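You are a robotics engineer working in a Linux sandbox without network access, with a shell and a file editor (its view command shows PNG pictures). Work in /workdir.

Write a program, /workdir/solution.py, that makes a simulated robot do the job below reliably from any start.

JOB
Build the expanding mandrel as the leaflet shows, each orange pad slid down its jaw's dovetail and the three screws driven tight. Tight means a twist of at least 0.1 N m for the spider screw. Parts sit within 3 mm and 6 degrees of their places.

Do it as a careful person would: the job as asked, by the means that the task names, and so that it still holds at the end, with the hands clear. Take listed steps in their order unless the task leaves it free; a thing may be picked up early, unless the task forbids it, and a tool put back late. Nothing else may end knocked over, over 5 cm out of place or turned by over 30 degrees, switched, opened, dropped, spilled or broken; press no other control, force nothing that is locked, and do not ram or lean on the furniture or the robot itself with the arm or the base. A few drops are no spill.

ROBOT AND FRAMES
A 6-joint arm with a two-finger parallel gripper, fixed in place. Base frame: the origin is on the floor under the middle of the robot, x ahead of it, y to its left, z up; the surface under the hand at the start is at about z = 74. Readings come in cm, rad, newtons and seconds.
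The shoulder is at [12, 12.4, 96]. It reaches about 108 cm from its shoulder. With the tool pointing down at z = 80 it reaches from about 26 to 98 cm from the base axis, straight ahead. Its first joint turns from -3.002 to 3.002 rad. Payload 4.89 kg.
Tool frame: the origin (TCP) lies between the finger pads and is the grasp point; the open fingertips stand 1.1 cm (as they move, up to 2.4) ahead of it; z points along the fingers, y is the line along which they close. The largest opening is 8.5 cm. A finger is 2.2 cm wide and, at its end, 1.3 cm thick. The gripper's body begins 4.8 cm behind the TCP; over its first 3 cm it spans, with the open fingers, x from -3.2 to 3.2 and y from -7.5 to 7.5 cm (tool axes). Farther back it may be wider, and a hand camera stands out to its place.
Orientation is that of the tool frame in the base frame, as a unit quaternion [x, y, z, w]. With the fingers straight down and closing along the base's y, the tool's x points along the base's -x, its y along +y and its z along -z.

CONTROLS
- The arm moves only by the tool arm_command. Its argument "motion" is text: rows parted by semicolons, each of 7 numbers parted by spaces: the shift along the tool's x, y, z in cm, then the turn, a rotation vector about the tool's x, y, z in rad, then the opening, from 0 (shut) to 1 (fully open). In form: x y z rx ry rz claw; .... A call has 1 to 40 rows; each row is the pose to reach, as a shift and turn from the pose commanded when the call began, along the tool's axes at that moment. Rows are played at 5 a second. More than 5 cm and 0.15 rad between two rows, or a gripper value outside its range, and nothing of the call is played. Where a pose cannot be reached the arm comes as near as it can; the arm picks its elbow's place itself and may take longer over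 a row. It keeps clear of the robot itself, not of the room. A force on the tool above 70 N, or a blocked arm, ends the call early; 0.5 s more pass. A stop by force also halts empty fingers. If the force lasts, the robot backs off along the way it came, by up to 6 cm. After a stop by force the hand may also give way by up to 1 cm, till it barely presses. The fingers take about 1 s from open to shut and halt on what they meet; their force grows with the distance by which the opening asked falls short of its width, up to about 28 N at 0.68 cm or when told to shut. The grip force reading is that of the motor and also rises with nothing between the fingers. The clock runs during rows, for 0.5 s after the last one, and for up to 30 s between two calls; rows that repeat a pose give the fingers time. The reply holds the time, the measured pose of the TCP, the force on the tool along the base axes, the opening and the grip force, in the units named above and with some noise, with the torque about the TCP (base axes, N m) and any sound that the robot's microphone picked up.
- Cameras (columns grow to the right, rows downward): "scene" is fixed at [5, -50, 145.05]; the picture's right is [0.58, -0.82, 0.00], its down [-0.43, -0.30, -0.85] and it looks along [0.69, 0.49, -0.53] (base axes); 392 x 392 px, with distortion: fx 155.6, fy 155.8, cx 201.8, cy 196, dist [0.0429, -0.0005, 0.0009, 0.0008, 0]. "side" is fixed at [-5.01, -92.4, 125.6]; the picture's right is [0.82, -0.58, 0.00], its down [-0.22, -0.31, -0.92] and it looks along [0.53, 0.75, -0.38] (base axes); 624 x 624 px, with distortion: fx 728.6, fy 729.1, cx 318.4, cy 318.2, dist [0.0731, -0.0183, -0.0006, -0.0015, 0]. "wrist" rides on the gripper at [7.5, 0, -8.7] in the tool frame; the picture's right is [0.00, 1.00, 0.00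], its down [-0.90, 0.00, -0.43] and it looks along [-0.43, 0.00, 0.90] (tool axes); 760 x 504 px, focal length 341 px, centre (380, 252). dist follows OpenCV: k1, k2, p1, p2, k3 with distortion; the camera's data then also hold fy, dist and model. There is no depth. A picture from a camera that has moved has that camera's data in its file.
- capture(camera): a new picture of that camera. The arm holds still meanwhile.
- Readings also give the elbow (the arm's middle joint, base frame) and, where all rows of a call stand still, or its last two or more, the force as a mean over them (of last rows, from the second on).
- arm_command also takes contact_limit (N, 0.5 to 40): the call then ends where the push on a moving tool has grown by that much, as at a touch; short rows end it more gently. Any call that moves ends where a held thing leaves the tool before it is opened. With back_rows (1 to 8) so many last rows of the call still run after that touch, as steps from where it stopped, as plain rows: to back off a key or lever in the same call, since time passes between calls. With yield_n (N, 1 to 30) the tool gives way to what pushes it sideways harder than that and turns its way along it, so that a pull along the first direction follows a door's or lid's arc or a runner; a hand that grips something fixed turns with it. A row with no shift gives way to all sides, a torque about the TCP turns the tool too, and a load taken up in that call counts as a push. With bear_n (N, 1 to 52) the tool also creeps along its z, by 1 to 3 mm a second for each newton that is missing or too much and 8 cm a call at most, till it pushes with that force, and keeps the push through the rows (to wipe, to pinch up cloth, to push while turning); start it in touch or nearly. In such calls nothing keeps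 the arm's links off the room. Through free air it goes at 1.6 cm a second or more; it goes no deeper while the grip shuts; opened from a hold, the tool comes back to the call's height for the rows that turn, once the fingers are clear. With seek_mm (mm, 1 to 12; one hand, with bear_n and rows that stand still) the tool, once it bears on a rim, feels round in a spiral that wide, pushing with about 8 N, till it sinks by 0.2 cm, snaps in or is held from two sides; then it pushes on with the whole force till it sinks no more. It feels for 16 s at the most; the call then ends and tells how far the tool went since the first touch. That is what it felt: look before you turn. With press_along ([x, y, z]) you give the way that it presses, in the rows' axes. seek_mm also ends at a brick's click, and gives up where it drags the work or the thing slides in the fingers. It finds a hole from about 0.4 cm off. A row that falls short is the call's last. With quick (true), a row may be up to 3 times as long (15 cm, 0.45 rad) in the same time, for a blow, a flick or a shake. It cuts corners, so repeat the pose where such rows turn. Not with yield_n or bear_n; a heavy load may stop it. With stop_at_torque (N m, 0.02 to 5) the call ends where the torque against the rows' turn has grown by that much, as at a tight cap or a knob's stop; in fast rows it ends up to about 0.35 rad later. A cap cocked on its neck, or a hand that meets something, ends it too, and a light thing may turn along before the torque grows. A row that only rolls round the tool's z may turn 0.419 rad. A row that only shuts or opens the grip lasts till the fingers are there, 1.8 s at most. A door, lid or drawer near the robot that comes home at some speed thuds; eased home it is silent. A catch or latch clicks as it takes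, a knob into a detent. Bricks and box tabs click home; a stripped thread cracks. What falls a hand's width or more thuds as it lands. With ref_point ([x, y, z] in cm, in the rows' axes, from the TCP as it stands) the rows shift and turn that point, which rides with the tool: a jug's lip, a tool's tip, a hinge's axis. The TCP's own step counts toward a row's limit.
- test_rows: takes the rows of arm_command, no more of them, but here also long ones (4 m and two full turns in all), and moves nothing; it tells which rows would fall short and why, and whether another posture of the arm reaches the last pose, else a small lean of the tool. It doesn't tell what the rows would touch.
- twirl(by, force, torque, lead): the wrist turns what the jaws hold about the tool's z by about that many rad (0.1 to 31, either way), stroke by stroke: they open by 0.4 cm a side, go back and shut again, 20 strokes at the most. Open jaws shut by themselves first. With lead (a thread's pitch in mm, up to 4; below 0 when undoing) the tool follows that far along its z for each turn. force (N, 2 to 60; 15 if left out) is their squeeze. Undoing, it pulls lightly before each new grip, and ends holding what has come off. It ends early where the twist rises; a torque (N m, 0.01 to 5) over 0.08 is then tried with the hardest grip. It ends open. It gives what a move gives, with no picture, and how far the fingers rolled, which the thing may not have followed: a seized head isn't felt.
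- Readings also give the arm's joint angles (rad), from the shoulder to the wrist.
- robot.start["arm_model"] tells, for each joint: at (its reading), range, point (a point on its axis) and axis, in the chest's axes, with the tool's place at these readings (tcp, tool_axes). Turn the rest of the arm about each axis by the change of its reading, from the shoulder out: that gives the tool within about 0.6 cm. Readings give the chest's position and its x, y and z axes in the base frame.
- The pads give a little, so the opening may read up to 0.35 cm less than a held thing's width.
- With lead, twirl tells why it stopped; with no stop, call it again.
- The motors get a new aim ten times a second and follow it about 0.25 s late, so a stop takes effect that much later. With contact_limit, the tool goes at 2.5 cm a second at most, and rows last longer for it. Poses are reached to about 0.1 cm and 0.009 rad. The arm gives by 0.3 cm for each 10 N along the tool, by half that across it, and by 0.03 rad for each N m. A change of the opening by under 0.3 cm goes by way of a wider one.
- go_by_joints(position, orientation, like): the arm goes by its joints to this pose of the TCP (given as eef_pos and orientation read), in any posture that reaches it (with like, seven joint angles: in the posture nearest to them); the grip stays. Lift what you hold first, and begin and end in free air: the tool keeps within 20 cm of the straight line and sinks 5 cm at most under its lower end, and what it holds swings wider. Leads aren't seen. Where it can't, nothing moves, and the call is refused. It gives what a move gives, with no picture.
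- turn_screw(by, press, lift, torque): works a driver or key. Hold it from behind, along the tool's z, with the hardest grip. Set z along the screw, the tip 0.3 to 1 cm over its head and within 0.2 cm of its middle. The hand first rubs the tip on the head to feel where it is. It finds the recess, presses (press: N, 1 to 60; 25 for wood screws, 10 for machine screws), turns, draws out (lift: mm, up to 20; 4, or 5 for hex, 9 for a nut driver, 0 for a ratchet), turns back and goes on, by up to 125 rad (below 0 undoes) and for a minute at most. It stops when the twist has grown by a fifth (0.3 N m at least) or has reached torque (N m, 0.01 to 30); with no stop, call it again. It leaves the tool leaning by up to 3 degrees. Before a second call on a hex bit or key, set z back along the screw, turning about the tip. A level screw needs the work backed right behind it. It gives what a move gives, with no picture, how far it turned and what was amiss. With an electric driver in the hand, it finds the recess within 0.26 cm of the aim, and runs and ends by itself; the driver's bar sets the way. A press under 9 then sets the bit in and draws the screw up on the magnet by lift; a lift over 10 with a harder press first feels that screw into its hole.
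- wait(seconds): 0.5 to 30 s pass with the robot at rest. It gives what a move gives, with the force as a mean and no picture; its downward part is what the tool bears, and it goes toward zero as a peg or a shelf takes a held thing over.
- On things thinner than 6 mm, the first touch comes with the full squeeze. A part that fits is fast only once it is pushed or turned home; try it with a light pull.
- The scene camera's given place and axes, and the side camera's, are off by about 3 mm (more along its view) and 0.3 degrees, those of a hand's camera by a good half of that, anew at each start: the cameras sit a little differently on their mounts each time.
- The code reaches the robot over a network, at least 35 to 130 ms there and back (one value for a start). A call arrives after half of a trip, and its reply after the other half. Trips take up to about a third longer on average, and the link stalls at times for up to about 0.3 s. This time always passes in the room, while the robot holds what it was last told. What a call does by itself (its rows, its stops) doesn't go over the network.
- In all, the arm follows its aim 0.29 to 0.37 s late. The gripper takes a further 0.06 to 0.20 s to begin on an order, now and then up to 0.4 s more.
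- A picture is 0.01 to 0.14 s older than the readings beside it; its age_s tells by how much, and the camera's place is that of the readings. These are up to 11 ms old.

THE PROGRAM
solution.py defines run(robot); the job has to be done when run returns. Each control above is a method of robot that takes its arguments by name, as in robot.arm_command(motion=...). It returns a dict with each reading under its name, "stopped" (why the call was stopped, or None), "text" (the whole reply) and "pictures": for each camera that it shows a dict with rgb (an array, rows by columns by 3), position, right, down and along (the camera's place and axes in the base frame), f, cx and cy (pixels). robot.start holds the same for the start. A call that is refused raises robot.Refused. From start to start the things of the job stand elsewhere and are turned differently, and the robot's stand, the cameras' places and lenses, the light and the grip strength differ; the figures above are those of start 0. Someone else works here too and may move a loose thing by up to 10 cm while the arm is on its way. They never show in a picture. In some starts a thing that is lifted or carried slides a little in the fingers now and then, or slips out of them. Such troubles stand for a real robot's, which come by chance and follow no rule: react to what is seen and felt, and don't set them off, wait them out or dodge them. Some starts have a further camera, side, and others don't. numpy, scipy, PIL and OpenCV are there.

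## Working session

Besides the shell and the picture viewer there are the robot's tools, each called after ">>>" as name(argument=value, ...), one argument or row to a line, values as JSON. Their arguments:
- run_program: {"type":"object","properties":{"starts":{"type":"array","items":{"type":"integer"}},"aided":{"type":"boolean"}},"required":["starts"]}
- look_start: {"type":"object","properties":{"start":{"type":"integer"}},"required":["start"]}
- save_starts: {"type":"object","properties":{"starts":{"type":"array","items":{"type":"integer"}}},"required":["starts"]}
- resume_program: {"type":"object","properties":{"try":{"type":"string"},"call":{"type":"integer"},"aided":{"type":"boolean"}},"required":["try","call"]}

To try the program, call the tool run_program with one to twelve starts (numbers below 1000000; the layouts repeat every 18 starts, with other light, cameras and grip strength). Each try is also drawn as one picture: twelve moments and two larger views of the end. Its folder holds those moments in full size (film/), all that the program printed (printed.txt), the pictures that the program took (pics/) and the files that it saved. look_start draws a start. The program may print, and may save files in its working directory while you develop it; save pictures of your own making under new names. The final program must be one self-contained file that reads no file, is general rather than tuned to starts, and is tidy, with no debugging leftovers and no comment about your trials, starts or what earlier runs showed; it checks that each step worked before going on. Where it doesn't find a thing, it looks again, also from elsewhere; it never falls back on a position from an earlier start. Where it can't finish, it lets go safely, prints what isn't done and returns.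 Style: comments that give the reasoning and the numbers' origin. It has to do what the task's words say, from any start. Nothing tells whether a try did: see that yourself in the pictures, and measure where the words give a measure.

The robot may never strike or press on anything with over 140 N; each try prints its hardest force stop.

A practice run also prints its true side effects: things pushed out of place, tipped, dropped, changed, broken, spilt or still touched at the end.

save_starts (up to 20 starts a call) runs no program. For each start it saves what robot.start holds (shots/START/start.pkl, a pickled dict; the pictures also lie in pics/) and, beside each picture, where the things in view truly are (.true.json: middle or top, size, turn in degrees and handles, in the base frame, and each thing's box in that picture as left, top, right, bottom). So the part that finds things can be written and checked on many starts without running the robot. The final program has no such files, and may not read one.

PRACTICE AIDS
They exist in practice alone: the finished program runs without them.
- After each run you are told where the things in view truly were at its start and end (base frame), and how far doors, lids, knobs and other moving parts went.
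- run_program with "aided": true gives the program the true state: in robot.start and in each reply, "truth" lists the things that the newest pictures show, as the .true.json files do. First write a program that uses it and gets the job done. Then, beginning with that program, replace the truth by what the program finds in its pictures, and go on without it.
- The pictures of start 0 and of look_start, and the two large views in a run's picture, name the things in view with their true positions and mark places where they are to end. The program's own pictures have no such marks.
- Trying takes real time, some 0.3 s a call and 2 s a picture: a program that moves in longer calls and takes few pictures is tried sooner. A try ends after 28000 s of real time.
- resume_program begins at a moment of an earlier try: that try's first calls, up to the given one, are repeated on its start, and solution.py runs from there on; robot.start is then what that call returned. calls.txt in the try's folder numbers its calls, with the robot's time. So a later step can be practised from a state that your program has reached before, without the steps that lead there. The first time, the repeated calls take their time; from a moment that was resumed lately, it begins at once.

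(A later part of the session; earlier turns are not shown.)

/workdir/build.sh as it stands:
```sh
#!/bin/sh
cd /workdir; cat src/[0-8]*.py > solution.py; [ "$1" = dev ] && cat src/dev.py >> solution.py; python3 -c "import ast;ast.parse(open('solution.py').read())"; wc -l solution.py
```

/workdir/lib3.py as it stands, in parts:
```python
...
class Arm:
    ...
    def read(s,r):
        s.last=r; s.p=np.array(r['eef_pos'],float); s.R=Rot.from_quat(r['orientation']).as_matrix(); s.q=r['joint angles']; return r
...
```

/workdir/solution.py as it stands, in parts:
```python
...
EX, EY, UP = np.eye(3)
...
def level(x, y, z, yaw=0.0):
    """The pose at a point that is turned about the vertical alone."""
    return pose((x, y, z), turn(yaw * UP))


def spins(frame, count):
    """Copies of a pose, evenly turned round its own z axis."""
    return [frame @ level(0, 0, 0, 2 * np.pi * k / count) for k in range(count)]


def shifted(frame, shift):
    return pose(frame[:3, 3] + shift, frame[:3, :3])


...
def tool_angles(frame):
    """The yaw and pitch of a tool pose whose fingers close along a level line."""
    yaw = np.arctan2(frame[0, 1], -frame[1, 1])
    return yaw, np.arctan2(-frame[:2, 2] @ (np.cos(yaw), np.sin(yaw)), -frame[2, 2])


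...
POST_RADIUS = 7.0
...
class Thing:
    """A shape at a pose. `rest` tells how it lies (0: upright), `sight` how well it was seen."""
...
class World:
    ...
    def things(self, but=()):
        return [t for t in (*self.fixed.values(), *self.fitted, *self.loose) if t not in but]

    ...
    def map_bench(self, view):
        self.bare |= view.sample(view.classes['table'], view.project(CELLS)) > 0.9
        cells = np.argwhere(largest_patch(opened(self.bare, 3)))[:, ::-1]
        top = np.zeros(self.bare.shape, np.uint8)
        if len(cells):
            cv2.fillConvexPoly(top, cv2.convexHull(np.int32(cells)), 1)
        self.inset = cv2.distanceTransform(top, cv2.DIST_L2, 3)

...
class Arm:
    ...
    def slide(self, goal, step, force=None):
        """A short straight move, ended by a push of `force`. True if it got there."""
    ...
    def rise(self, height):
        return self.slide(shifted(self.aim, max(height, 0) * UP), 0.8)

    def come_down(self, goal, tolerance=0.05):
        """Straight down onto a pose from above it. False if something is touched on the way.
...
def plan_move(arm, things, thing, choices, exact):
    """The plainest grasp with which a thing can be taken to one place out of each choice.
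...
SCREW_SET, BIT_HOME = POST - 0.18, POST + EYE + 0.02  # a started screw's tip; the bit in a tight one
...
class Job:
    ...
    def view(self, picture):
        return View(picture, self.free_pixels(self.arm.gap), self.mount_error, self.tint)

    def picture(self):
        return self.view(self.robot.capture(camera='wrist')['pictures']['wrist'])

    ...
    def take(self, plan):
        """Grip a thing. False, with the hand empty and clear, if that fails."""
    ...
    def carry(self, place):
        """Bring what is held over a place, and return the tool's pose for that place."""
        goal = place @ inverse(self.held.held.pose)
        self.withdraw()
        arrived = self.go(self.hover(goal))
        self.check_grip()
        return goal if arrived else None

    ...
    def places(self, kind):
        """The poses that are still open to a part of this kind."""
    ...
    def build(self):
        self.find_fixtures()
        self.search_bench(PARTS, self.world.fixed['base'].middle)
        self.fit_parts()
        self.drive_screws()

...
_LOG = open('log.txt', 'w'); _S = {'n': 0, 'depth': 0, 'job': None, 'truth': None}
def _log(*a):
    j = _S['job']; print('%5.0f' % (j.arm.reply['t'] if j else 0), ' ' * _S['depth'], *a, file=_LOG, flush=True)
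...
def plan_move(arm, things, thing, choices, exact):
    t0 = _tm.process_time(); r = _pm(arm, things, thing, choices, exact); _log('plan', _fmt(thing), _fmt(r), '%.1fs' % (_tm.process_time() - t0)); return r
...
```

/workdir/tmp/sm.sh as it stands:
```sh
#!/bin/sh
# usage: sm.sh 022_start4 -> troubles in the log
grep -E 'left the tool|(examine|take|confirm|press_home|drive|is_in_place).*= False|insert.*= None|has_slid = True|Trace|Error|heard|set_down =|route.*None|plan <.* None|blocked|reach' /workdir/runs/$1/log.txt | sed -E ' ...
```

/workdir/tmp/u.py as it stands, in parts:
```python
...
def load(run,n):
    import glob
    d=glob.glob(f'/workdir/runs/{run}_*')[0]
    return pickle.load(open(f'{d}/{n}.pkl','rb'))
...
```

>>> run_program(
  starts=[3,5,6,7,8,11,13,15,16,17],
  aided=true,
)

```text
start 3: the program ran to its end; ended at 1432 s after 651 calls; force stops 0; side effects: none; picture: runs/025_start3/film.png
truly, at the start (base frame, cm): mandrel jaw middle [87.4, 2.3, 76.1], turned 161.0 degrees; orange rubber pad middle [60.8, 41.0, 75.7], turned -12.0 degrees; mandrel jaw middle [70.8, 12.3, 76.1], turned -171.0 degrees; orange rubber pad middle [40.8, 38.5, 75.7], turned 172.0 degrees; mandrel jaw middle [72.5, 27.2, 76.1], turned -176.0 degrees; orange rubber pad middle [47.2, 31.3, 75.7], turned -156.0 degrees; mandrel jaw middle [62.9, 11.7, 76.1], turned 123.0 degrees; orange rubber pad middle [49.5, 38.9, 75.7], turned -42.0 degrees; mandrel jaw middle [56.9, 14.9, 76.1], turned 109.0 degrees; orange rubber pad middle [45.4, 52.6, 75.7], turned 14.0 degrees; mandrel jaw middle [83.3, 12.1, 76.1], turned -40.0 degrees; orange rubber pad middle [55.3, 41.4, 75.7], turned -169.0 degrees; green return spring middle [56.5,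 66.0, 74.9], turned 146.0 degrees; white spreader cone middle [59.4, 52.8, 76.0], turned -44.0 degrees; blue retaining spider middle [33.4, 58.3, 74.9], turned 172.0 degrees; spider screw middle [49.9, 26.0, 74.9], turned 52.0 degrees
truly, at the end (base frame, cm): mandrel jaw middle [58.7, 22.5, 78.7], turned -105.0 degrees; orange rubber pad middle [69.0, 30.9, 79.1], turned 15.0 degrees; mandrel jaw middle [54.2, 27.0, 78.7], turned -165.0 degrees; orange rubber pad middle [54.0, 35.0, 79.1], turned 135.0 degrees; mandrel jaw middle [66.6, 30.4, 78.7], turned 15.0 degrees; orange rubber pad middle [51.8, 26.3, 79.1], turned -165.0 degrees; mandrel jaw middle [62.1, 34.9, 78.7], turned 75.0 degrees; orange rubber pad middle [66.6, 22.4, 79.1], turned -45.0 degrees; mandrel jaw middle [55.9, 33.2, 78.7], turned 135.0 degrees; orange rubber pad middle [58.0, 20.0, 79.1], turned -105.0 degrees; mandrel jaw middle [64.9, 24.2, 78.7], turned -45.0 degrees; orange rubber pad middle [62.7, 37.3, 79.1], turned 76.0 degrees; green return spring middle [60.4, 28.7, 77.5], turned 131.0 degrees; white spreader cone middle [60.4, 28.7, 80.4], turned -57.0 degrees; blue retaining spider middle [60.0, 30.4, 83.4], turned -165.0 degrees; spider screw middle [67.2, 26.9, 82.6], turned -10.0 degrees
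The mandrel is built and its screws are tight.

start 5: the program ran to its end; ended at 1103 s after 519 calls; force stops 0; side effects: none; picture: runs/025_start5/film.png
truly, at the start (base frame, cm): mandrel jaw middle [93.7, 18.6, 76.1], turned 109.0 degrees; orange rubber pad middle [31.8, 47.6, 75.7], turned -177.0 degrees; mandrel jaw middle [74.1, 31.7, 76.1], turned -157.0 degrees; orange rubber pad middle [45.6, 42.1, 75.7], turned 28.0 degrees; mandrel jaw middle [64.2, 13.5, 76.1], turned -43.0 degrees; orange rubber pad middle [25.7, 63.5, 75.7], turned -74.0 degrees; mandrel jaw middle [94.3, 6.9, 76.1], turned -158.0 degrees; orange rubber pad middle [60.2, 20.9, 75.7], turned 23.0 degrees; mandrel jaw middle [80.3, -2.3, 76.1], turned 108.0 degrees; orange rubber pad middle [46.7, 35.1, 75.7], turned -78.0 degrees; mandrel jaw middle [83.8, 14.7, 76.1], turned -26.0 degrees; orange rubber pad middle [55.2, 69.1, 75.7], turned -41.0 degrees; green return spring middle [70.8, 16.6, 74.9], turned -142.0 degrees; white spreader cone middle [56.3, 55.3, 76.0], turned -23.0 degrees; blue retaining spider middle [41.4, 75.2, 74.9], turned 95.0 degrees; spider screw middle [36.3, 51.7, 74.9], turned -60.0 degrees
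truly, at the end (base frame, cm): mandrel jaw middle [55.8, 38.3, 78.7], turned 135.0 degrees; orange rubber pad middle [51.7, 31.5, 79.1], turned -165.0 degrees; mandrel jaw middle [54.2, 32.1, 78.7], turned -165.0 degrees; orange rubber pad middle [68.9, 36.0, 79.1], turned 15.0 degrees; mandrel jaw middle [64.9, 29.2, 78.7], turned -45.0 degrees; orange rubber pad middle [58.1, 25.1, 79.1], turned -105.0 degrees; mandrel jaw middle [58.7, 27.5, 78.7], turned -105.0 degrees; orange rubber pad middle [54.0, 40.1, 79.1], turned 135.0 degrees; mandrel jaw middle [62.1, 39.9, 78.7], turned 75.0 degrees; orange rubber pad middle [62.8, 42.4, 79.1], turned 75.0 degrees; mandrel jaw middle [66.5, 35.4, 78.7], turned 15.0 degrees; orange rubber pad middle [66.7, 27.5, 79.1], turned -45.0 degrees; green return spring middle [60.4, 33.7, 77.5], turned -128.0 degrees; white spreader cone middle [60.5, 33.7, 80.4], turned -37.0 degrees; blue retaining spider middle [62.1, 33.2, 83.4], turned 75.0 degrees; spider screw middle [58.6, 40.5, 82.6], turned -142.0 degrees
The mandrel is built and its screws are tight.

start 6: the program ran to its end; ended at 1006 s after 454 calls; force stops 0; side effects: none; picture: runs/025_start6/film.png
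truly, at the start (base frame, cm): mandrel jaw middle [85.9, 10.8, 76.1], turned -129.0 degrees; orange rubber pad middle [54.4, 32.3, 75.7], turned 17.0 degrees; mandrel jaw middle [77.3, 8.7, 76.1], turned 162.0 degrees; orange rubber pad middle [65.1, 56.6, 75.7], turned -175.0 degrees; mandrel jaw middle [85.2, 26.2, 76.1], turned 124.0 degrees; orange rubber pad middle [52.8, 41.6, 75.7], turned -13.0 degrees; mandrel jaw middle [95.8, -8.4, 76.1], turned -72.0 degrees; orange rubber pad middle [81.2, 18.6, 75.7], turned -5.0 degrees; mandrel jaw middle [85.7, -1.8, 76.1], turned 42.0 degrees; orange rubber pad middle [45.5, 38.7, 75.7], turned -68.0 degrees; mandrel jaw middle [93.2, 0.8, 76.1], turned -101.0 degrees; orange rubber pad middle [58.6, 20.4, 75.7], turned 133.0 degrees; green return spring middle [85.8, 17.5, 74.9], turned 127.0 degrees; white spreader cone middle [67.4, 41.8, 76.0], turned -56.0 degrees; blue retaining spider middle [51.1, 52.8, 74.9], turned -180.0 degrees; spider screw middle [61.4, 51.5, 74.9], turned 123.0 degrees
truly, at the end (base frame, cm): mandrel jaw middle [68.7, 17.5, 78.7], turned -105.0 degrees; orange rubber pad middle [76.8, 17.3, 79.1], turned -45.0 degrees; mandrel jaw middle [64.2, 22.0, 78.7], turned -165.0 degrees; orange rubber pad middle [64.0, 29.9, 79.1], turned 135.0 degrees; mandrel jaw middle [65.8, 28.3, 78.7], turned 135.0 degrees; orange rubber pad middle [68.0, 15.0, 79.1], turned -106.0 degrees; mandrel jaw middle [76.6, 25.3, 78.7], turned 15.0 degrees; orange rubber pad middle [79.0, 25.9, 79.1], turned 15.0 degrees; mandrel jaw middle [72.1, 30.0, 78.7], turned 75.0 degrees; orange rubber pad middle [72.6, 32.4, 79.1], turned 76.0 degrees; mandrel jaw middle [75.0, 19.1, 78.7], turned -45.0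 degrees; orange rubber pad middle [61.7, 21.3, 79.1], turned -164.0 degrees; white spreader cone middle [70.4, 23.7, 80.4], turned -74.0 degrees; blue retaining spider middle [69.9, 25.4, 83.4], turned -165.0 degrees; spider screw middle [65.5, 18.8, 83.2], turned 95.0 degrees; spider screw middle [68.6, 30.5, 83.2], turned 65.0 degrees
Stopped: a screw would not go into its place
Not done: 1 screw(s) not fitted, 3 screw(s) not tight

start 7: the program ran to its end; ended at 1094 s after 513 calls; force stops 0; side effects: none; picture: runs/025_start7/film.png
truly, at the start (base frame, cm): mandrel jaw middle [99.2, 3.1, 76.1], turned -99.0 degrees; orange rubber pad middle [67.4, 5.7, 75.7], turned -25.0 degrees; mandrel jaw middle [100.4, -5.5, 76.1], turned -26.0 degrees; orange rubber pad middle [54.0, 25.9, 75.7], turned -71.0 degrees; mandrel jaw middle [82.3, -5.9, 76.1], turned 72.0 degrees; orange rubber pad middle [52.5, 33.2, 75.7], turned 53.0 degrees; mandrel jaw middle [95.9, 22.8, 76.1], turned -75.0 degrees; orange rubber pad middle [53.7, 20.3, 75.7], turned 1.0 degrees; mandrel jaw middle [84.9, 20.9, 76.1], turned 180.0 degrees; orange rubber pad middle [34.9, 43.7, 75.7], turned -27.0 degrees; mandrel jaw middle [76.7, 2.7, 76.1], turned 115.0 degrees; orange rubber pad middle [55.1, 47.9, 75.7], turned -9.0 degrees; green return spring middle [44.9, 34.1, 74.9], turned -28.0 degrees; white spreader cone middle [72.7, 44.2, 76.0], turned 1.0 degrees; blue retaining spider middle [43.9, 56.5, 74.9], turned -98.0 degrees; spider screw middle [76.2, 28.2, 74.4], turned -74.0 degrees
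truly, at the end (base frame, cm): mandrel jaw middle [68.8, 12.6, 78.7], turned -105.0 degrees; orange rubber pad middle [61.7, 16.4, 79.1], turned -165.0 degrees; mandrel jaw middle [76.6, 20.4, 78.7], turned 15.0 degrees; orange rubber pad middle [68.0, 10.2, 79.1], turned -105.0 degrees; mandrel jaw middle [72.1, 25.0, 78.7], turned 75.0 degrees; orange rubber pad middle [72.7, 27.4, 79.1], turned 75.0 degrees; mandrel jaw middle [75.0, 14.1, 78.7], turned -45.0 degrees; orange rubber pad middle [79.0, 21.0, 79.1], turned 15.0 degrees; mandrel jaw middle [64.2, 17.1, 78.7], turned -165.0 degrees; orange rubber pad middle [64.0, 25.0, 79.1], turned 135.0 degrees; mandrel jaw middle [65.8, 23.2, 78.7], turned 135.0 degrees; orange rubber pad middle [76.8, 12.3, 79.1], turned -45.0 degrees; green return spring middle [70.4, 18.8, 77.5], turned -41.0 degrees; white spreader cone middle [70.4, 18.7, 80.4], turned -18.0 degrees; blue retaining spider middle [69.2, 17.4, 83.4], turned -45.0 degrees; spider screw middle [65.5, 13.7, 82.6], turned 178.0 degrees
The mandrel is built and its screws are tight.

start 8: the program ran to its end; ended at 964 s after 463 calls; force stops 0; side effects: none; picture: runs/025_start8/film.png
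truly, at the start (base frame, cm): mandrel jaw middle [74.6, 4.2, 76.1], turned -82.0 degrees; orange rubber pad middle [55.1, 18.0, 75.7], turned -104.0 degrees; mandrel jaw middle [81.9, 0.2, 76.1], turned 32.0 degrees; orange rubber pad middle [36.8, 50.1, 75.7], turned 25.0 degrees; mandrel jaw middle [92.8, 11.2, 76.1], turned -130.0 degrees; orange rubber pad middle [45.0, 36.3, 75.7], turned -107.0 degrees; mandrel jaw middle [73.9, 26.8, 76.1], turned 146.0 degrees; orange rubber pad middle [35.8, 36.7, 75.7], turned -19.0 degrees; mandrel jaw middle [68.0, 13.9, 76.1], turned 14.0 degrees; orange rubber pad middle [44.7, 45.1, 75.7], turned 42.0 degrees; mandrel jaw middle [61.2, 12.9, 76.1], turned -75.0 degrees; orange rubber pad middle [33.8, 60.8, 75.7], turned 6.0 degrees; green return spring middle [74.4, 15.3, 74.9], turned -16.0 degrees; white spreader cone middle [56.5, 48.3, 76.0], turned -35.0 degrees; blue retaining spider middle [51.6, 65.7, 74.9], turned -96.0 degrees; spider screw middle [65.3, 42.8, 74.9], turned -99.0 degrees
truly, at the end (base frame, cm): mandrel jaw middle [58.7, 22.5, 78.7], turned -105.0 degrees; orange rubber pad middle [51.7, 26.4, 79.1], turned -166.0 degrees; mandrel jaw middle [62.0, 35.0, 78.7], turned 75.0 degrees; orange rubber pad middle [62.6, 37.4, 79.1], turned 76.0 degrees; mandrel jaw middle [54.2, 27.1, 78.7], turned -166.0 degrees; orange rubber pad middle [58.0, 20.1, 79.1], turned -105.0 degrees; mandrel jaw middle [55.8, 33.3, 78.7], turned 135.0 degrees; orange rubber pad middle [66.6, 22.3, 79.1], turned -45.0 degrees; mandrel jaw middle [66.6, 30.4, 78.7], turned 15.0 degrees; orange rubber pad middle [69.1, 31.1, 79.1], turned 15.0 degrees; mandrel jaw middle [65.0, 24.1, 78.7], turned -45.0 degrees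; orange rubber pad middle [54.0, 35.0, 79.1], turned 135.0 degrees; green return spring middle [60.4, 28.8, 77.5], turned 0.0 degrees; white spreader cone middle [60.4, 28.7, 80.4], turned -50.0 degrees; blue retaining spider middle [60.0, 30.5, 83.4], turned -165.0 degrees; spider screw middle [58.6, 35.5, 82.6], turned -161.0 degrees
The mandrel is built and its screws are tight.

start 11: the program ran to its end; ended at 1356 s after 603 calls; force stops 0; side effects: none; picture: runs/025_start11/film.png
truly, at the start (base frame, cm): mandrel jaw middle [85.6, 15.4, 76.1], turned 0.0 degrees; orange rubber pad middle [51.4, 35.7, 75.7], turned -176.0 degrees; mandrel jaw middle [75.5, 15.5, 76.1], turned 154.0 degrees; orange rubber pad middle [59.7, 48.9, 75.7], turned 58.0 degrees; mandrel jaw middle [93.6, 11.5, 76.1], turned -95.0 degrees; orange rubber pad middle [47.4, 41.9, 75.7], turned 36.0 degrees; mandrel jaw middle [83.5, 22.2, 76.1], turned 123.0 degrees; orange rubber pad middle [48.6, 53.4, 75.7], turned -107.0 degrees; mandrel jaw middle [80.8, 32.1, 76.1], turned 121.0 degrees; orange rubber pad middle [33.8, 48.6, 75.7], turned 68.0 degrees; mandrel jaw middle [81.9, 8.5, 76.1], turned -53.0 degrees; orange rubber pad middle [39.0, 42.9, 75.7], turned -122.0 degrees; green return spring middle [50.5, 63.1, 74.9], turned -128.0 degrees; white spreader cone middle [65.9, 64.6, 76.0], turned 20.0 degrees; blue retaining spider middle [39.0, 66.9, 74.9], turned -72.0 degrees; spider screw middle [66.9, 22.3, 74.9], turned 116.0 degrees
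truly, at the end (base frame, cm): mandrel jaw middle [71.6, 35.3, 78.7], turned 15.0 degrees; orange rubber pad middle [59.1, 39.9, 79.1], turned 135.0 degrees; mandrel jaw middle [59.2, 32.1, 78.7], turned -165.0 degrees; orange rubber pad middle [74.0, 36.0, 79.1], turned 15.0 degrees; mandrel jaw middle [63.7, 27.5, 78.7], turned -105.0 degrees; orange rubber pad middle [56.6, 31.4, 79.1], turned -165.0 degrees; mandrel jaw middle [67.0, 39.9, 78.7], turned 75.0 degrees; orange rubber pad middle [63.1, 25.0, 79.1], turned -104.0 degrees; mandrel jaw middle [60.9, 38.2, 78.7], turned 135.0 degrees; orange rubber pad middle [67.6, 42.2, 79.1], turned 75.0 degrees; mandrel jaw middle [69.9, 29.2, 78.7], turned -45.0 degrees; orange rubber pad middle [71.6, 27.4, 79.1], turned -45.0 degrees; green return spring middle [65.3, 33.7, 77.5], turned -137.0 degrees; white spreader cone middle [65.4, 33.7, 80.4], turned 5.0 degrees; blue retaining spider middle [65.0, 35.4, 83.4], turned -166.0 degrees; spider screw middle [63.6, 40.5, 82.6], turned 76.0 degrees
The mandrel is built and its screws are tight.

start 13: the program ran to its end; ended at 1356 s after 631 calls; force stops 0; side effects: none; picture: runs/025_start13/film.png
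truly, at the start (base frame, cm): mandrel jaw middle [13.6, 54.4, 76.1], turned 12.0 degrees; orange rubber pad middle [2.1, 59.6, 75.7], turned -136.0 degrees; mandrel jaw middle [59.1, 68.3, 76.1], turned 42.0 degrees; orange rubber pad middle [-3.1, 63.4, 75.7], turned 142.0 degrees; mandrel jaw middle [50.5, 88.3, 76.1], turned 171.0 degrees; orange rubber pad middle [-13.8, 70.7, 75.7], turned -63.0 degrees; mandrel jaw middle [52.9, 70.7, 76.1], turned 93.0 degrees; orange rubber pad middle [-18.5, 64.7, 75.7], turned -42.0 degrees; mandrel jaw middle [35.6, 56.6, 76.1], turned -48.0 degrees; orange rubber pad middle [-11.0, 58.4, 75.7], turned 31.0 degrees; mandrel jaw middle [43.4, 67.3, 76.1], turned -16.0 degrees; orange rubber pad middle [7.0, 60.9, 75.7], turned -125.0 degrees; green return spring middle [31.6, 77.8, 74.9], turned 153.0 degrees; white spreader cone middle [-1.7, 78.6, 76.0], turned -97.0 degrees; blue retaining spider middle [-23.5, 83.2, 74.9], turned 1.0 degrees; spider screw middle [29.8, 71.1, 74.9], turned -120.0 degrees
truly, at the end (base frame, cm): mandrel jaw middle [25.4, 66.6, 78.7], turned 0.0 degrees; orange rubber pad middle [14.4, 74.4, 79.1], turned 120.0 degrees; mandrel jaw middle [22.2, 72.1, 78.7], turned 60.0 degrees; orange rubber pad middle [23.5, 74.3, 79.1], turned 60.0 degrees; mandrel jaw middle [12.4, 66.6, 78.7], turned 180.0 degrees; orange rubber pad middle [23.4, 59.0, 79.1], turned -59.0 degrees; mandrel jaw middle [15.7, 72.2, 78.7], turned 120.0 degrees; orange rubber pad middle [14.5, 58.8, 79.1], turned -120.0 degrees; mandrel jaw middle [22.1, 61.1, 78.7], turned -60.0 degrees; orange rubber pad middle [27.9, 66.7, 79.1], turned 0.0 degrees; mandrel jaw middle [15.8, 61.0, 78.7], turned -120.0 degrees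; orange rubber pad middle [9.9, 66.6, 79.1], turned -180.0 degrees; green return spring middle [18.8, 66.6, 77.5], turned 152.0 degrees; white spreader cone middle [18.8, 66.6, 80.4], turned -126.0 degrees; blue retaining spider middle [18.9, 64.8, 83.4], turned -1.0 degrees; spider screw middle [12.8, 70.1, 82.6], turned -128.0 degrees
Not done: 1 screw(s) not tight

start 15: the program ran to its end; ended at 1034 s after 489 calls; force stops 0; side effects: none; picture: runs/025_start15/film.png
truly, at the start (base frame, cm): mandrel jaw middle [82.1, 14.7, 76.1], turned -175.0 degrees; orange rubber pad middle [56.2, 31.6, 75.7], turned -135.0 degrees; mandrel jaw middle [89.4, 11.1, 76.1], turned -101.0 degrees; orange rubber pad middle [46.6, 53.8, 75.7], turned -29.0 degrees; mandrel jaw middle [82.4, 9.0, 76.1], turned -36.0 degrees; orange rubber pad middle [35.9, 53.4, 75.7], turned -6.0 degrees; mandrel jaw middle [68.4, 15.7, 76.1], turned 136.0 degrees; orange rubber pad middle [75.1, 14.2, 75.7], turned 156.0 degrees; mandrel jaw middle [108.6, 12.0, 76.1], turned -126.0 degrees; orange rubber pad middle [48.5, 38.2, 75.7], turned -108.0 degrees; mandrel jaw middle [95.2, 7.5, 76.1], turned -86.0 degrees; orange rubber pad middle [49.6, 61.5, 75.7], turned -39.0 degrees; green return spring middle [84.2, 22.4, 74.9], turned -178.0 degrees; white spreader cone middle [64.5, 50.6, 76.0], turned -28.0 degrees; blue retaining spider middle [64.6, 70.2, 74.9], turned -158.0 degrees; spider screw middle [61.3, 23.0, 74.9], turned 155.0 degrees
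truly, at the end (base frame, cm): mandrel jaw middle [64.2, 27.0, 78.7], turned -165.0 degrees; orange rubber pad middle [68.2, 20.0, 79.1], turned -104.0 degrees; mandrel jaw middle [68.8, 22.4, 78.7], turned -105.0 degrees; orange rubber pad middle [64.1, 34.9, 79.1], turned 135.0 degrees; mandrel jaw middle [74.9, 24.2, 78.7], turned -45.0 degrees; orange rubber pad middle [72.8, 37.4, 79.1], turned 75.0 degrees; mandrel jaw middle [65.8, 33.2, 78.7], turned 135.0 degrees; orange rubber pad middle [61.7, 26.3, 79.1], turned -164.0 degrees; mandrel jaw middle [72.1, 34.9, 78.7], turned 75.0 degrees; orange rubber pad middle [76.6, 22.4, 79.1], turned -45.0 degrees; mandrel jaw middle [76.5, 30.3, 78.7], turned 15.0 degrees; orange rubber pad middle [78.9, 30.8, 79.1], turned 15.0 degrees; green return spring middle [70.4, 28.6, 77.5], turned -165.0 degrees; white spreader cone middle [70.4, 28.6, 80.4], turned -43.0 degrees; blue retaining spider middle [70.0, 30.4, 83.4], turned -166.0 degrees; spider screw middle [68.6, 35.5, 82.6], turned 96.0 degrees
The mandrel is built and its screws are tight.

start 16: the program ran to its end; ended at 1456 s after 667 calls; force stops 0; side effects: none; picture: runs/025_start16/film.png
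truly, at the start (base frame, cm): mandrel jaw middle [80.1, 12.6, 76.1], turned 30.0 degrees; orange rubber pad middle [68.9, 31.6, 75.7], turned 103.0 degrees; mandrel jaw middle [78.2, -2.4, 76.1], turned 111.0 degrees; orange rubber pad middle [56.2, 34.0, 75.7], turned 44.0 degrees; mandrel jaw middle [101.6, -1.6, 76.1], turned -107.0 degrees; orange rubber pad middle [39.2, 29.9, 75.7], turned -27.0 degrees; mandrel jaw middle [82.7, -15.0, 76.1], turned -123.0 degrees; orange rubber pad middle [62.3, 27.5, 75.7], turned 120.0 degrees; mandrel jaw middle [66.1, -0.9, 76.1], turned 96.0 degrees; orange rubber pad middle [55.4, 44.2, 75.7], turned 77.0 degrees; mandrel jaw middle [88.4, -1.1, 76.1], turned 79.0 degrees; orange rubber pad middle [52.9, 9.8, 75.7], turned -176.0 degrees; green return spring middle [47.8, 25.7, 74.9], turned -135.0 degrees; white spreader cone middle [67.9, 42.9, 76.0], turned -171.0 degrees; blue retaining spider middle [41.8, 48.2, 74.9], turned 180.0 degrees; spider screw middle [61.8, 2.7, 74.9], turned 34.0 degrees
truly, at the end (base frame, cm): mandrel jaw middle [67.1, 20.0, 78.7], turned 75.0 degrees; orange rubber pad middle [63.0, 5.0, 79.1], turned -106.0 degrees; mandrel jaw middle [69.9, 9.1, 78.7], turned -45.0 degrees; orange rubber pad middle [73.9, 16.0, 79.1], turned 15.0 degrees; mandrel jaw middle [59.2, 12.0, 78.7], turned -165.0 degrees; orange rubber pad middle [71.7, 7.3, 79.1], turned -45.0 degrees; mandrel jaw middle [63.7, 7.4, 78.7], turned -105.0 degrees; orange rubber pad middle [59.0, 20.1, 79.1], turned 136.0 degrees; mandrel jaw middle [60.8, 18.3, 78.7], turned 135.0 degrees; orange rubber pad middle [67.7, 22.3, 79.1], turned 75.0 degrees; mandrel jaw middle [71.5, 15.3, 78.7], turned 15.0 degrees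; orange rubber pad middle [56.7, 11.3, 79.1], turned -165.0 degrees; green return spring middle [65.3, 13.7, 77.5], turned -148.0 degrees; white spreader cone middle [65.4, 13.7, 80.4], turned 176.0 degrees; blue retaining spider middle [67.2, 13.2, 83.4], turned 75.0 degrees; spider screw middle [72.2, 11.9, 82.6], turned -14.0 degrees
The mandrel is built and its screws are tight.

start 17: the program ran to its end; ended at 1151 s after 577 calls; force stops 0; side effects: none; picture: runs/025_start17/film.png
truly, at the start (base frame, cm): mandrel jaw middle [88.0, 3.4, 76.1], turned -163.0 degrees; orange rubber pad middle [55.2, 24.3, 75.7], turned -152.0 degrees; mandrel jaw middle [72.2, -1.6, 76.1], turned -100.0 degrees; orange rubber pad middle [38.4, 33.6, 75.7], turned 175.0 degrees; mandrel jaw middle [91.1, -18.6, 76.1], turned -113.0 degrees; orange rubber pad middle [68.5, 27.2, 75.7], turned -117.0 degrees; mandrel jaw middle [65.3, 3.0, 76.1], turned -28.0 degrees; orange rubber pad middle [56.9, 31.2, 75.7], turned -71.0 degrees; mandrel jaw middle [81.5, -10.1, 76.1], turned -49.0 degrees; orange rubber pad middle [45.7, 26.9, 75.7], turned 115.0 degrees; mandrel jaw middle [86.8, 10.6, 76.1], turned -16.0 degrees; orange rubber pad middle [37.3, 41.1, 75.7], turned -136.0 degrees; green return spring middle [74.4, 25.3, 74.9], turned -104.0 degrees; white spreader cone middle [71.9, 37.3, 76.0], turned 82.0 degrees; blue retaining spider middle [54.8, 52.7, 74.9], turned -56.0 degrees; spider screw middle [90.2, -8.4, 74.9], turned -80.0 degrees
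truly, at the end (base frame, cm): mandrel jaw middle [64.2, 12.1, 78.7], turned -165.0 degrees; orange rubber pad middle [61.8, 11.5, 79.1], turned -165.0 degrees; mandrel jaw middle [68.8, 7.5, 78.7], turned -105.0 degrees; orange rubber pad middle [64.2, 20.1, 79.1], turned 135.0 degrees; mandrel jaw middle [75.0, 9.1, 78.7], turned -45.0 degrees; orange rubber pad middle [68.1, 5.0, 79.1], turned -105.0 degrees; mandrel jaw middle [65.9, 18.3, 78.7], turned 135.0 degrees; orange rubber pad middle [76.8, 7.4, 79.1], turned -45.0 degrees; mandrel jaw middle [72.1, 19.9, 78.7], turned 75.0 degrees; orange rubber pad middle [72.7, 22.3, 79.1], turned 75.0 degrees; mandrel jaw middle [76.7, 15.4, 78.7], turned 15.0 degrees; orange rubber pad middle [79.1, 16.1, 79.1], turned 15.0 degrees; green return spring middle [70.5, 13.7, 77.5], turned -123.0 degrees; white spreader cone middle [70.5, 13.6, 80.4], turned 70.0 degrees; blue retaining spider middle [69.2, 12.5, 83.4], turned -45.0 degrees; spider screw middle [65.5, 8.7, 82.6], turned -125.0 degrees
The mandrel is built and its screws are tight.
```

```bash
cd /workdir; for n in 3 5 7 8 11 13 15 16 17; do echo "== $n"; tmp/sm.sh 025_start$n 100 | sed -E 's/ r0 s[0-9]+//; s/ 74\. \]/]/' | awk '{k=$2" "$3" "$4; c[k]++; if(c[k]==1) o[++n]=k; t[k]=t[k]" "$1} END{for(i=1;i<=n;i++) printf "%s x%d @%s; ", o[i], c[o[i]], t[o[i]]; print ""}' | cut -c1-600; done; echo; tail -25 runs/025_start6/log.txt | sed -E 's/ +/ /g' | cut -c1-150 | head -24
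```

```text
== 3
< insert [54.2 x1 @ 400; < set_down = x5 @ 417 626 903 983 1258; plan <jaw [42.29 x2 @ 580 590; plan <pad [60.79 x1 @ 675; plan <pad [55.31 x2 @ 722 952; < is_in_place <pad x1 @ 729; < take Plan(pad x1 @ 729; plan <pad [60.76 x1 @ 872; plan <screw [88.6 x1 @ 1203; plan <screw [88.67 x1 @ 1213; 
== 5
stop [88.37 12.72 x1 @ 372; plan <pad [60.24 x1 @ 420; stop [50.44 41.83 x1 @ 540; plan <pad [60.23 x1 @ 631; < set_down = x1 @ 668; < is_in_place <pad x1 @ 744; < take Plan(pad x1 @ 744; < examine <pad x1 @ 746; 
== 7
plan <jaw [95.84 x1 @ 215; plan <jaw [95.87 x1 @ 362; < set_down = x2 @ 396 708; plan <pad [67.42 x1 @ 438; plan <pad [67.36 x1 @ 678; 
== 8

== 11
stop [59.54 48.79 x1 @ 613; stop [47.18 41.86 x1 @ 640; stop [66.96 42.03 x1 @ 719; < set_down = x2 @ 887 979; < examine <pad x1 @ 982; 
== 13
plan <jaw [50.55 x1 @ 359; plan <jaw [50.54 x1 @ 417; < set_down = x2 @ 455 537; < insert [12.57 x1 @ 520; < drive = x1 @ 1312; 
== 15
plan <jaw [108.52 x2 @ 350 353; < set_down = x1 @ 381; 
== 16
< insert [67.02 x2 @ 226 364; < set_down = x4 @ 243 382 661 1039; stop [74.14 5.46 x1 @ 459; < is_in_place <jaw x1 @ 469; < take Plan(jaw x1 @ 469; stop [68.83 31.5 x1 @ 843; 
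== 17
plan <jaw [65.35 x1 @ 120; < is_in_place <jaw x1 @ 272; < take Plan(jaw x1 @ 272; plan <jaw [65.31 x1 @ 314; stop [76.33 1.19 x1 @ 335; < examine <jaw x1 @ 339; stop [69.84 -6.21 x1 @ 413; < set_down = x1 @ 453; 

 974 > plan_detour <screw [101.49 24.22 74. ] y-3.8 r0 s9>
 974 plan <screw [101.49 24.22 74. ] y-3.8 r0 s9> None 2.8s
 974 < plan_detour = None
 974 < try_part = False
 974 > try_part screw
 984 pic 83 [92.93 32.53 87.9 ] [2.39 0.7 ]
 984 see 1.6s
 984 < examine <screw [101.49 24.22 74. ] y-6.0 r0 s10> = True
 984 plan <screw [101.49 24.22 74. ] y-6.0 r0 s10> None 3.0s
 984 > plan_detour <screw [101.49 24.22 74. ] y-6.0 r0 s10>
 984 plan <screw [101.49 24.22 74. ] y-6.0 r0 s10> None 2.9s
 984 < plan_detour = None
 984 < try_part = False
 984 > try_part screw
 994 pic 84 [92.93 32.53 87.9 ] [2.39 0.7 ]
 994 see 1.9s
 994 < examine <screw [101.49 24.21 74. ] y-5.1 r0 s10> = True
 994 plan <screw [101.49 24.21 74. ] y-5.1 r0 s10> None 2.7s
 994 > plan_detour <screw [101.49 24.21 74. ] y-5.1 r0 s10>
 994 plan <screw [101.49 24.21 74. ] y-5.1 r0 s10> None 2.4s
 994 < plan_detour = None
 994 < try_part = False
 994 > recover
 994 < recover = None
```

```bash
cd /workdir; awk '/> drive/{f=1} f' runs/025_start13/log.txt | sed -E 's/ +/ /g; s/; the commanded.*//; s/stopped in //' | cut -c1-150 | head -40
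```

```text
 1084 > drive [19. 59.68 83.1 ]
 1100 stop [ 18.99 59.66 103.2 ] goal [ 19. 59.66 102.46] [-0.1, -0.2, -3.0] gap 4.22 row 11: the 
 1106 drove [ 19.01 59.79 102.55] [-0.9, -0.4, 1.1] [-0.14, -0.03, 0.01] row 26: the torque grew by the amount asked
 1106 < drive = True
 1106 > drive [25.07 70.18 83.1 ]
 1122 stop [ 25.06 70.22 103.14] goal [ 25.07 70.16 102.46] [0.3, 1.2, -2.4] gap 4.22 row 12: the 
 1128 drove [ 24.99 70.18 102.55] [-0.8, 1.3, -1.7] [0.13, -0.05, -0.02] row 26: the torque grew by the amount asked
 1128 < drive = True
 1128 > drive [12.94 70.19 83.1 ]
 1138 stop [ 12.92 70.18 103.32] goal [ 12.95 70.17 102.46] [1.2, 0.0, -2.2] gap 4.22 row 10: the 
 1146 drove [ 12.95 70.22 102.71] [0.0, -1.7, 12.5] [-0.29, -0.02, 0.0] None []
 1154 drove [ 13. 70.17 102.74] [-0.4, -0.5, 11.2] [-0.26, 0.02, -0.02] None []
 1162 drove [ 13.07 70.13 102.74] [0.2, -0.7, 12.3] [-0.36, -0.1, -0.02] None []
 1174 stop [ 12.89 70.05 102.73] goal [ 13.01 70.07 102.46] [0.7, -0.3, -3.0] gap 4.22 row 17: the 
 1182 drove [ 12.93 69.95 102.3 ] [-2.4, -2.0, 11.3] [-0.68, 0.47, -0.03] None []
 1190 drove [ 12.92 70.05 102.31] [-2.6, -1.3, 12.4] [-0.43, 0.46, 0.03] None []
 1198 drove [ 12.79 69.95 102.31] [-3.6, -0.7, 8.7] [-0.22, 0.39, -0.01] None []
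 1218 drove [ 12.93 70.28 102.27] [-2.9, -1.9, 11.6] [-0.28, 0.37, -0.02] None []
 1226 drove [ 12.86 70.36 102.29] [-5.2, 0.1, 9.9] [-0.02, 0.92, -0.02] None []
 1234 drove [ 13.25 70.27 102.29] [2.7, -1.3, 12.1] [-0.22, -0.58, 0.0] None []
 1247 stop [ 13.09 70.01 102.7 ] goal [ 13.07 69.96 102.46] [-0.1, -0.2, -2.8] gap 4.18 row 17: the 
 1255 drove [ 12.98 69.94 102.26] [-2.1, -2.2, 12.5] [-0.5, 0.48, -0.01] None []
 1262 drove [ 13.11 69.82 102.25] [-2.7, -4.3, 12.5] [-0.73, 0.3, -0.01] None []
 1270 drove [ 13.18 69.82 102.24] [0.3, -4.0, 10.1] [-0.72, -0.05, 0.02] None []
 1286 stop [ 13.06 70.27 102.65] goal [ 13.13 70.27 102.46] [0.4, 0.7, -2.2] gap 4.2 row 17: the 
 1294 drove [ 13.01 70.28 102.65] [-0.4, -0.3, 10.7] [-0.13, 0.14, -0.01] None []
 1302 drove [ 13.07 70.27 102.65] [-1.1, -0.9, 11.0] [-0.14, 0.12, 0.01] None []
 1310 drove [ 13.03 70.22 102.65] [-0.5, -1.3, 10.4] [-0.11, -0.01, 0.0] None []
 1312 < drive = False
 1330 stop [40.04 81.68 99.12] goal [40.03 81.64 94.05] [0.3, 1.3, -4.2] gap 4.2 row 9: the 
 1345 < insert [40.03 81.66 74.5 ] = -0.10
 1351 > recover
 1351 < recover = None
 1356 end cpu 107 [ 0. 0.04 -0.15 -0.16 1.07 -1.61] <base [19. 66.68 74. ] y-90.0 r0 s0> <holder [40.03 81.66 74. ] y90.1 r0 s4> <leaflet [20.09 99.74
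```

```bash
cd /workdir; grep -h -i -A3 "turn_screw\|recess" runs/01[5-8]_start54/printed.txt | cut -c1-330 | head -24; grep -h "turn_screw" runs/01[5-8]_start54/solution.py | cut -c1-200; grep -n "arm_command" runs/025_start13/calls.txt | awk '$2>1070 && $2<1135' | head -40 | awk '{printf "%s@%s ", $1, $2}'; ls runs/025_start13/film; grep -E "plan <driver|fit.*holder" runs/025_start13/log.txt | sed -E 's/ +/ /g'
```

```text
        r=a.read(robot.turn_screw(by=60,press=10,lift=4,torque=.4)); a.sync(); print(txt(r),[k for k in r])
        r=a.read(robot.turn_screw(by=60,press=[18,28,28][k],lift=4,torque=[.4,.2,1.0][k])); a.sync(); print(txt(r),[k for k in r])
533:533@1070.1 534:534@1072.1 536:536@1075.2 537:537@1076.7 538:538@1081.4 539:539@1083.5 540:540@1086.6 541:541@1090.1 542:542@1091.6 543:543@1093.5 544:544@1095.0 545:545@1096.3 546:546@1097.6 547:547@1100.3 548:548@1106.1 549:549@1107.6 550:550@1109.1 551:551@1110.6 552:552@1112.5 553:553@1114.0 554:554@1115.3 555:555@1116.6 556:556@1117.9 557:557@1119.2 558:558@1122.1 559:559@1127.8 560:560@1129.3 561:561@1131.0 562:562@1132.6 563:563@1134.5 00_0s.png
01_45s.png
02_110s.png
03_160s.png
04_228s.png
05_321s.png
06_447s.png
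07_620s.png
08_853s.png
09_1005s.png
10_1182s.png
11_1356s.png
 49 fit measure_holder <holder [40.03 81.66 74. ] y90.1 r0 s4> moved [-0.07 -0.08 0. ] 1.2deg sup 0.71
 49 fit measure_holder <holder [40.03 81.66 74. ] y90.1 r0 s4> moved [-0. 0. 0.] 0.0deg sup 0.72
 1072 plan <driver [40.03 81.66 74.5 ] y90.1 r0 s0> Plan(driver cost0.2 open5.5 pitch-0.1) 0.1s
```

```bash
cd /workdir; for r in 015 016 017 018; do echo "-- $r"; cut -c1-420 runs/${r}_start54/printed.txt | grep -i "turned\|amiss\|stopp" | tail -3; done; sed -n '/^ 10[6-9][0-9]/p' runs/025_start13/log.txt | sed -E 's/ +/ /g' | cut -c1-140 | tail -8; sed -n 530,548p runs/025_start13/calls.txt | tr '\n' ';'
```

```text
-- 015
screw tip at 82.34 [ 52.29 -21.41  86.08] F [-0.1  0.9 -0.3] gap 1.03 stopped in row 11:
screw tip at 82.28 [52.3  -9.3  85.93] F [0.2 0.6 0. ] gap 1.11 stopped in row 12:
['eef_pos: [52.41, -9.32, 85.55]', 'contact_force: [0.6, -0.2, -0.3]', 'mean force: [-0.04, -0.13, 0.13]', 'ft_torque: [0.0, -0.01, -0.02]', 'finger_gap: 1.71', 'fingers rolled: 4.067', 'strokes: 4', 'stopped: it turns too hard, or the strokes slip, at about 0.11 N m']
-- 016
['t: 420.4', 'eef_pos: [41.65, -15.47, 102.43]', 'ft_torque: [-0.01, -0.01, -0.03]', 'finger_gap: 4.18', 'stops so far: 1, the hardest at 70 N', 'stopped: the force on the tool passed its limit at 70 N (the readings are from after the stop); the commanded pose is now the measured one', 'turned: 0.0'] ['stopped', 'text', 't', 'eef_pos', 'orientation', 'contact_force', 'ft_torque', 'finger_gap', 'gripper_force', 'joint
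['t: 464.4', 'eef_pos: [52.4, -21.3, 102.41]', 'ft_torque: [-0.01, -0.01, 0.01]', 'finger_gap: 4.18', 'stops so far: 2, the hardest at 70 N', 'stopped: the force on the tool passed its limit at 70 N (the readings are from after the stop); the commanded pose is now the measured one', 'turned: 0.0'] ['stopped', 'text', 't', 'eef_pos', 'orientation', 'contact_force', 'ft_torque', 'finger_gap', 'gripper_force', 'joint an
['t: 499.4', 'eef_pos: [52.39, -9.29, 102.38]', 'ft_torque: [-0.01, -0.02, -0.02]', 'finger_gap: 4.25', 'stops so far: 2, the hardest at 70 N', 'turned: 0.0', 'stopped: the bit climbs out: the screw is home, or wants a harder push'] ['stopped', 'text', 't', 'eef_pos', 'orientation', 'contact_force', 'ft_torque', 'finger_gap', 'gripper_force', 'joint angles', 'elbow', 'chest position', 'chest axes', 'stops so far', 't
-- 017
['t: 415.0', 'eef_pos: [41.82, -15.18, 102.23]', 'ft_torque: [-0.01, -0.04, 0.02]', 'finger_gap: 4.18', 'stops so far: 1, the hardest at 70 N', 'stopped: the force on the tool passed its limit at 70 N (the readings are from after the stop); the commanded pose is now the measured one', 'turned: 0.0'] ['stopped', 'text', 't', 'eef_pos', 'orientation', 'contact_force', 'ft_torque', 'finger_gap', 'gripper_force', 'joint 
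['t: 458.0', 'eef_pos: [52.29, -21.38, 102.39]', 'ft_torque: [-0.02, 0.0, 0.0]', 'finger_gap: 4.18', 'stops so far: 2, the hardest at 70 N', 'stopped: the force on the tool passed its limit at 70 N (the readings are from after the stop); the commanded pose is now the measured one', 'turned: 0.0'] ['stopped', 'text', 't', 'eef_pos', 'orientation', 'contact_force', 'ft_torque', 'finger_gap', 'gripper_force', 'joint ang
['t: 495.5', 'eef_pos: [52.29, -9.33, 102.2]', 'ft_torque: [0.05, 0.01, 0.06]', 'finger_gap: 4.18', 'stops so far: 3, the hardest at 70 N', 'stopped: the force on the tool passed its limit at 70 N (the readings are from after the stop); the commanded pose is now the measured one', 'turned: 0.0'] ['stopped', 'text', 't', 'eef_pos', 'orientation', 'contact_force', 'ft_torque', 'finger_gap', 'gripper_force', 'joint angl
-- 018
touch [ 41.76 -15.46 103.12] F [-0.5 -0.3 -3.2] gap 4.18 stopped in row 10:
t: 408.0 eef_pos: [41.79, -15.48, 102.3] mean force: [-0.04, 0.84, 10.51] ft_torque: [0.16, 0.06, 0.01] stops so far: 1, the hardest at 70 N stopped in row 4: the force on the tool passed its limit at 70 N (the readings are from after the stop); the commanded pose is now the measured one
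touch [ 52.38 -21.41 102.87] F [ 0.8  0.9 -2.3] gap 4.21 stopped in row 13:
 1066 < insert [25.07 70.18 82.3 ] = 0.02
 1072 pic 75 [25.4 69.49 95.11] [2.13 0. ]
 1072 fit confirm <screw [25.05 70.17 82.3 ] y-10.7 r0 s0> moved [-0.02 -0.01 0. ] 25.6deg sup 0.68
 1072 < confirm <screw [25.05 70.17 82.3 ] y-10.7 r0 s0> = True
 1072 < try_part = True
 1072 plan <driver [40.03 81.66 74.5 ] y90.1 r0 s0> Plan(driver cost0.2 open5.5 pitch-0.1) 0.1s
 1084 < take Plan(driver cost0.2 open5.5 pitch-0.1) = True
 1084 > drive [19. 59.68 83.1 ]
530 1065.6 s arm_command;531 1066.7 s arm_command;532 1068.6 s arm_command;533 1070.1 s arm_command;534 1072.1 s arm_command;535 1072.1 s capture;536 1075.2 s arm_command;537 1076.7 s arm_command;538 1081.4 s arm_command;539 1083.5 s arm_command;540 1086.6 s arm_command;541 1090.1 s arm_command;542 1091.6 s arm_command;543 1093.5 s arm_command;544 1095.0 s arm_command;545 1096.3 s arm_command;546 1097.6 s arm_command;547 1100.3 s arm_command;548 1106.1 s arm_command;
```

```bash
cd /workdir; cat > tmp/mkres.py <<'EOF'
"""mkres.py RUN PIC test.py : solution.py = dev build + world of that picture + test(job, robot)"""
import sys,pickle,base64,subprocess,zlib
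run,n,test=sys.argv[1],int(sys.argv[2]),sys.argv[3]
subprocess.run(['/workdir/build.sh','dev'])
d=pickle.load(open(f'/workdir/runs/{run}/p{n:03d}.pkl','rb')); s=pickle.load(open('/workdir/shots/0/start.pkl','rb'))
st={k:d[k] for k in('error','tint','world','gap')}; st['arm_model']=s['arm_model']
calls=[l.split()[0] for l in open(f'/workdir/runs/{run}/calls.txt') if 'capture' in l]; print('resume at call',calls[n-1])
open('/workdir/solution.py','a').write(f'''
import base64 as _b, zlib as _z
_ST=_pk.loads(_z.decompress(_b.b64decode({base64.b64encode(zlib.compress(pickle.dumps(st)))!r})))
def run(robot):
    robot.start.setdefault('arm_model',_ST['arm_model'])
    j=Job(robot); j.mount_error,j.tint=_ST['error'],_ST['tint']; s,w=_ST['world'],j.world; j.arm.opening=min(_ST['gap'],8.5)
    w.fixed={{k:Thing(k,p) for k,p in s['fixed']}}; w.fitted=[Thing(k,p) for k,p in s['fitted']]
    for k,p,r,si in s['loose']: t=Thing(k,p,r); t.sight=si; w.loose.append(t)
    w.bare=np.unpackbits(s['bare'])[:261*261].reshape(261,261)>0; w.map_bench(j.view(j.lens)); w.sight[:]=12
    try: test(j,robot)
    except Exception: _log(_tb.format_exc()); print(_tb.format_exc()[-500:])
    _log('end',*map(_fmt,w.fixed.values())); _LOG.close()
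'''+open(test).read())
EOF
cat > tmp/x1.py <<'EOF'
def test(j,robot):
    arm,w=j.arm,j.world; driver=w.fixed['driver']
    screws=[f@level(POST_RADIUS,0,BIT_HOME) for f in spins(w.fixed['base'].pose,3)]
    plan=plan_move(arm,w.things(),driver,[spins(s,12) for s in screws]+[[shifted(driver.pose,3*UP)]],True)
    j.picture(); assert j.take(plan); j.picture()
    for k,place in enumerate(plan.places[:3]):
        goal=j.carry(place); arm.come_down(shifted(goal,1.5*UP)); j.picture(); _log('goal',goal[:3,3],tool_angles(goal))
        offs=[(x,0) for x in(0,-.45,-.3,-.15,.15,.3,.45)]+[(0,y) for y in (-.45,-.3,-.15,.15,.3,.45,0)] if k!=1 else [(0,0)]
        for o in offs:
            aim=shifted(goal,(*o,0)); arm.come_down(shifted(aim,1.2*UP)); arm.slide(shifted(aim,-.3*UP),.06,2.0)
            tip=(arm.tool@j.held.held.pose)[:3,3]; _log('TOUCH',k,o,tip-place[:3,3],arm.reply['contact_force']); arm.rise(goal[2,3]+1.4-arm.aim[2,3])
        j.picture()
EOF
python3 tmp/mkres.py 025_start13 75 tmp/x1.py
```

```text
1834 solution.py
resume at call 535
```

>>> resume_program(
  try="025_start13",
  call=535,
  aided=true,
)

```text
start 13: the program ran to its end; ended at 1431 s after 154 calls; force stops 1, the hardest at 71 N; side effects: mandrel tools power is still touched; picture: runs/026_start13/film.png
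truly, at the start (base frame, cm): mandrel jaw middle [13.6, 54.4, 76.1], turned 12.0 degrees; orange rubber pad middle [2.1, 59.6, 75.7], turned -136.0 degrees; mandrel jaw middle [59.1, 68.3, 76.1], turned 42.0 degrees; orange rubber pad middle [-3.1, 63.4, 75.7], turned 142.0 degrees; mandrel jaw middle [50.5, 88.3, 76.1], turned 171.0 degrees; orange rubber pad middle [-13.8, 70.7, 75.7], turned -63.0 degrees; mandrel jaw middle [52.9, 70.7, 76.1], turned 93.0 degrees; orange rubber pad middle [-18.5, 64.7, 75.7], turned -42.0 degrees; mandrel jaw middle [35.6, 56.6, 76.1], turned -48.0 degrees; orange rubber pad middle [-11.0, 58.4, 75.7], turned 31.0 degrees; mandrel jaw middle [43.4, 67.3, 76.1], turned -16.0 degrees; orange rubber pad middle [7.0, 60.9, 75.7], turned -125.0 degrees; green return spring middle [31.6, 77.8, 74.9], turned 153.0 degrees; white spreader cone middle [-1.7, 78.6, 76.0], turned -97.0 degrees; blue retaining spider middle [-23.5, 83.2, 74.9], turned 1.0 degrees; spider screw middle [29.8, 71.1, 74.9], turned -120.0 degrees
truly, at the end (base frame, cm): mandrel jaw middle [25.4, 66.5, 78.7], turned 0.0 degrees; orange rubber pad middle [2.1, 59.6, 75.7], turned -136.0 degrees; mandrel jaw middle [22.0, 72.0, 78.7], turned 60.0 degrees; orange rubber pad middle [35.6, 65.6, 75.7], turned 81.0 degrees; mandrel jaw middle [20.0, 64.0, 79.2], turned 59.0 degrees; orange rubber pad middle [-14.4, 70.8, 75.7], turned -66.0 degrees; mandrel jaw middle [15.7, 72.2, 78.7], turned 120.0 degrees; orange rubber pad middle [-18.5, 64.7, 75.7], turned -42.0 degrees; mandrel jaw middle [22.1, 60.9, 78.7], turned -60.0 degrees; orange rubber pad middle [-11.0, 58.4, 75.7], turned 31.0 degrees; mandrel jaw middle [15.8, 61.1, 78.7], turned -120.0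 degrees; orange rubber pad middle [5.3, 61.3, 75.7], turned -111.0 degrees; green return spring middle [18.9, 66.7, 77.5], turned 155.0 degrees; white spreader cone middle [-1.7, 78.6, 76.0], turned -97.0 degrees; blue retaining spider middle [-23.5, 83.2, 74.9], turned 1.0 degrees; spider screw middle [29.8, 71.1, 74.9], turned -120.0 degrees
```

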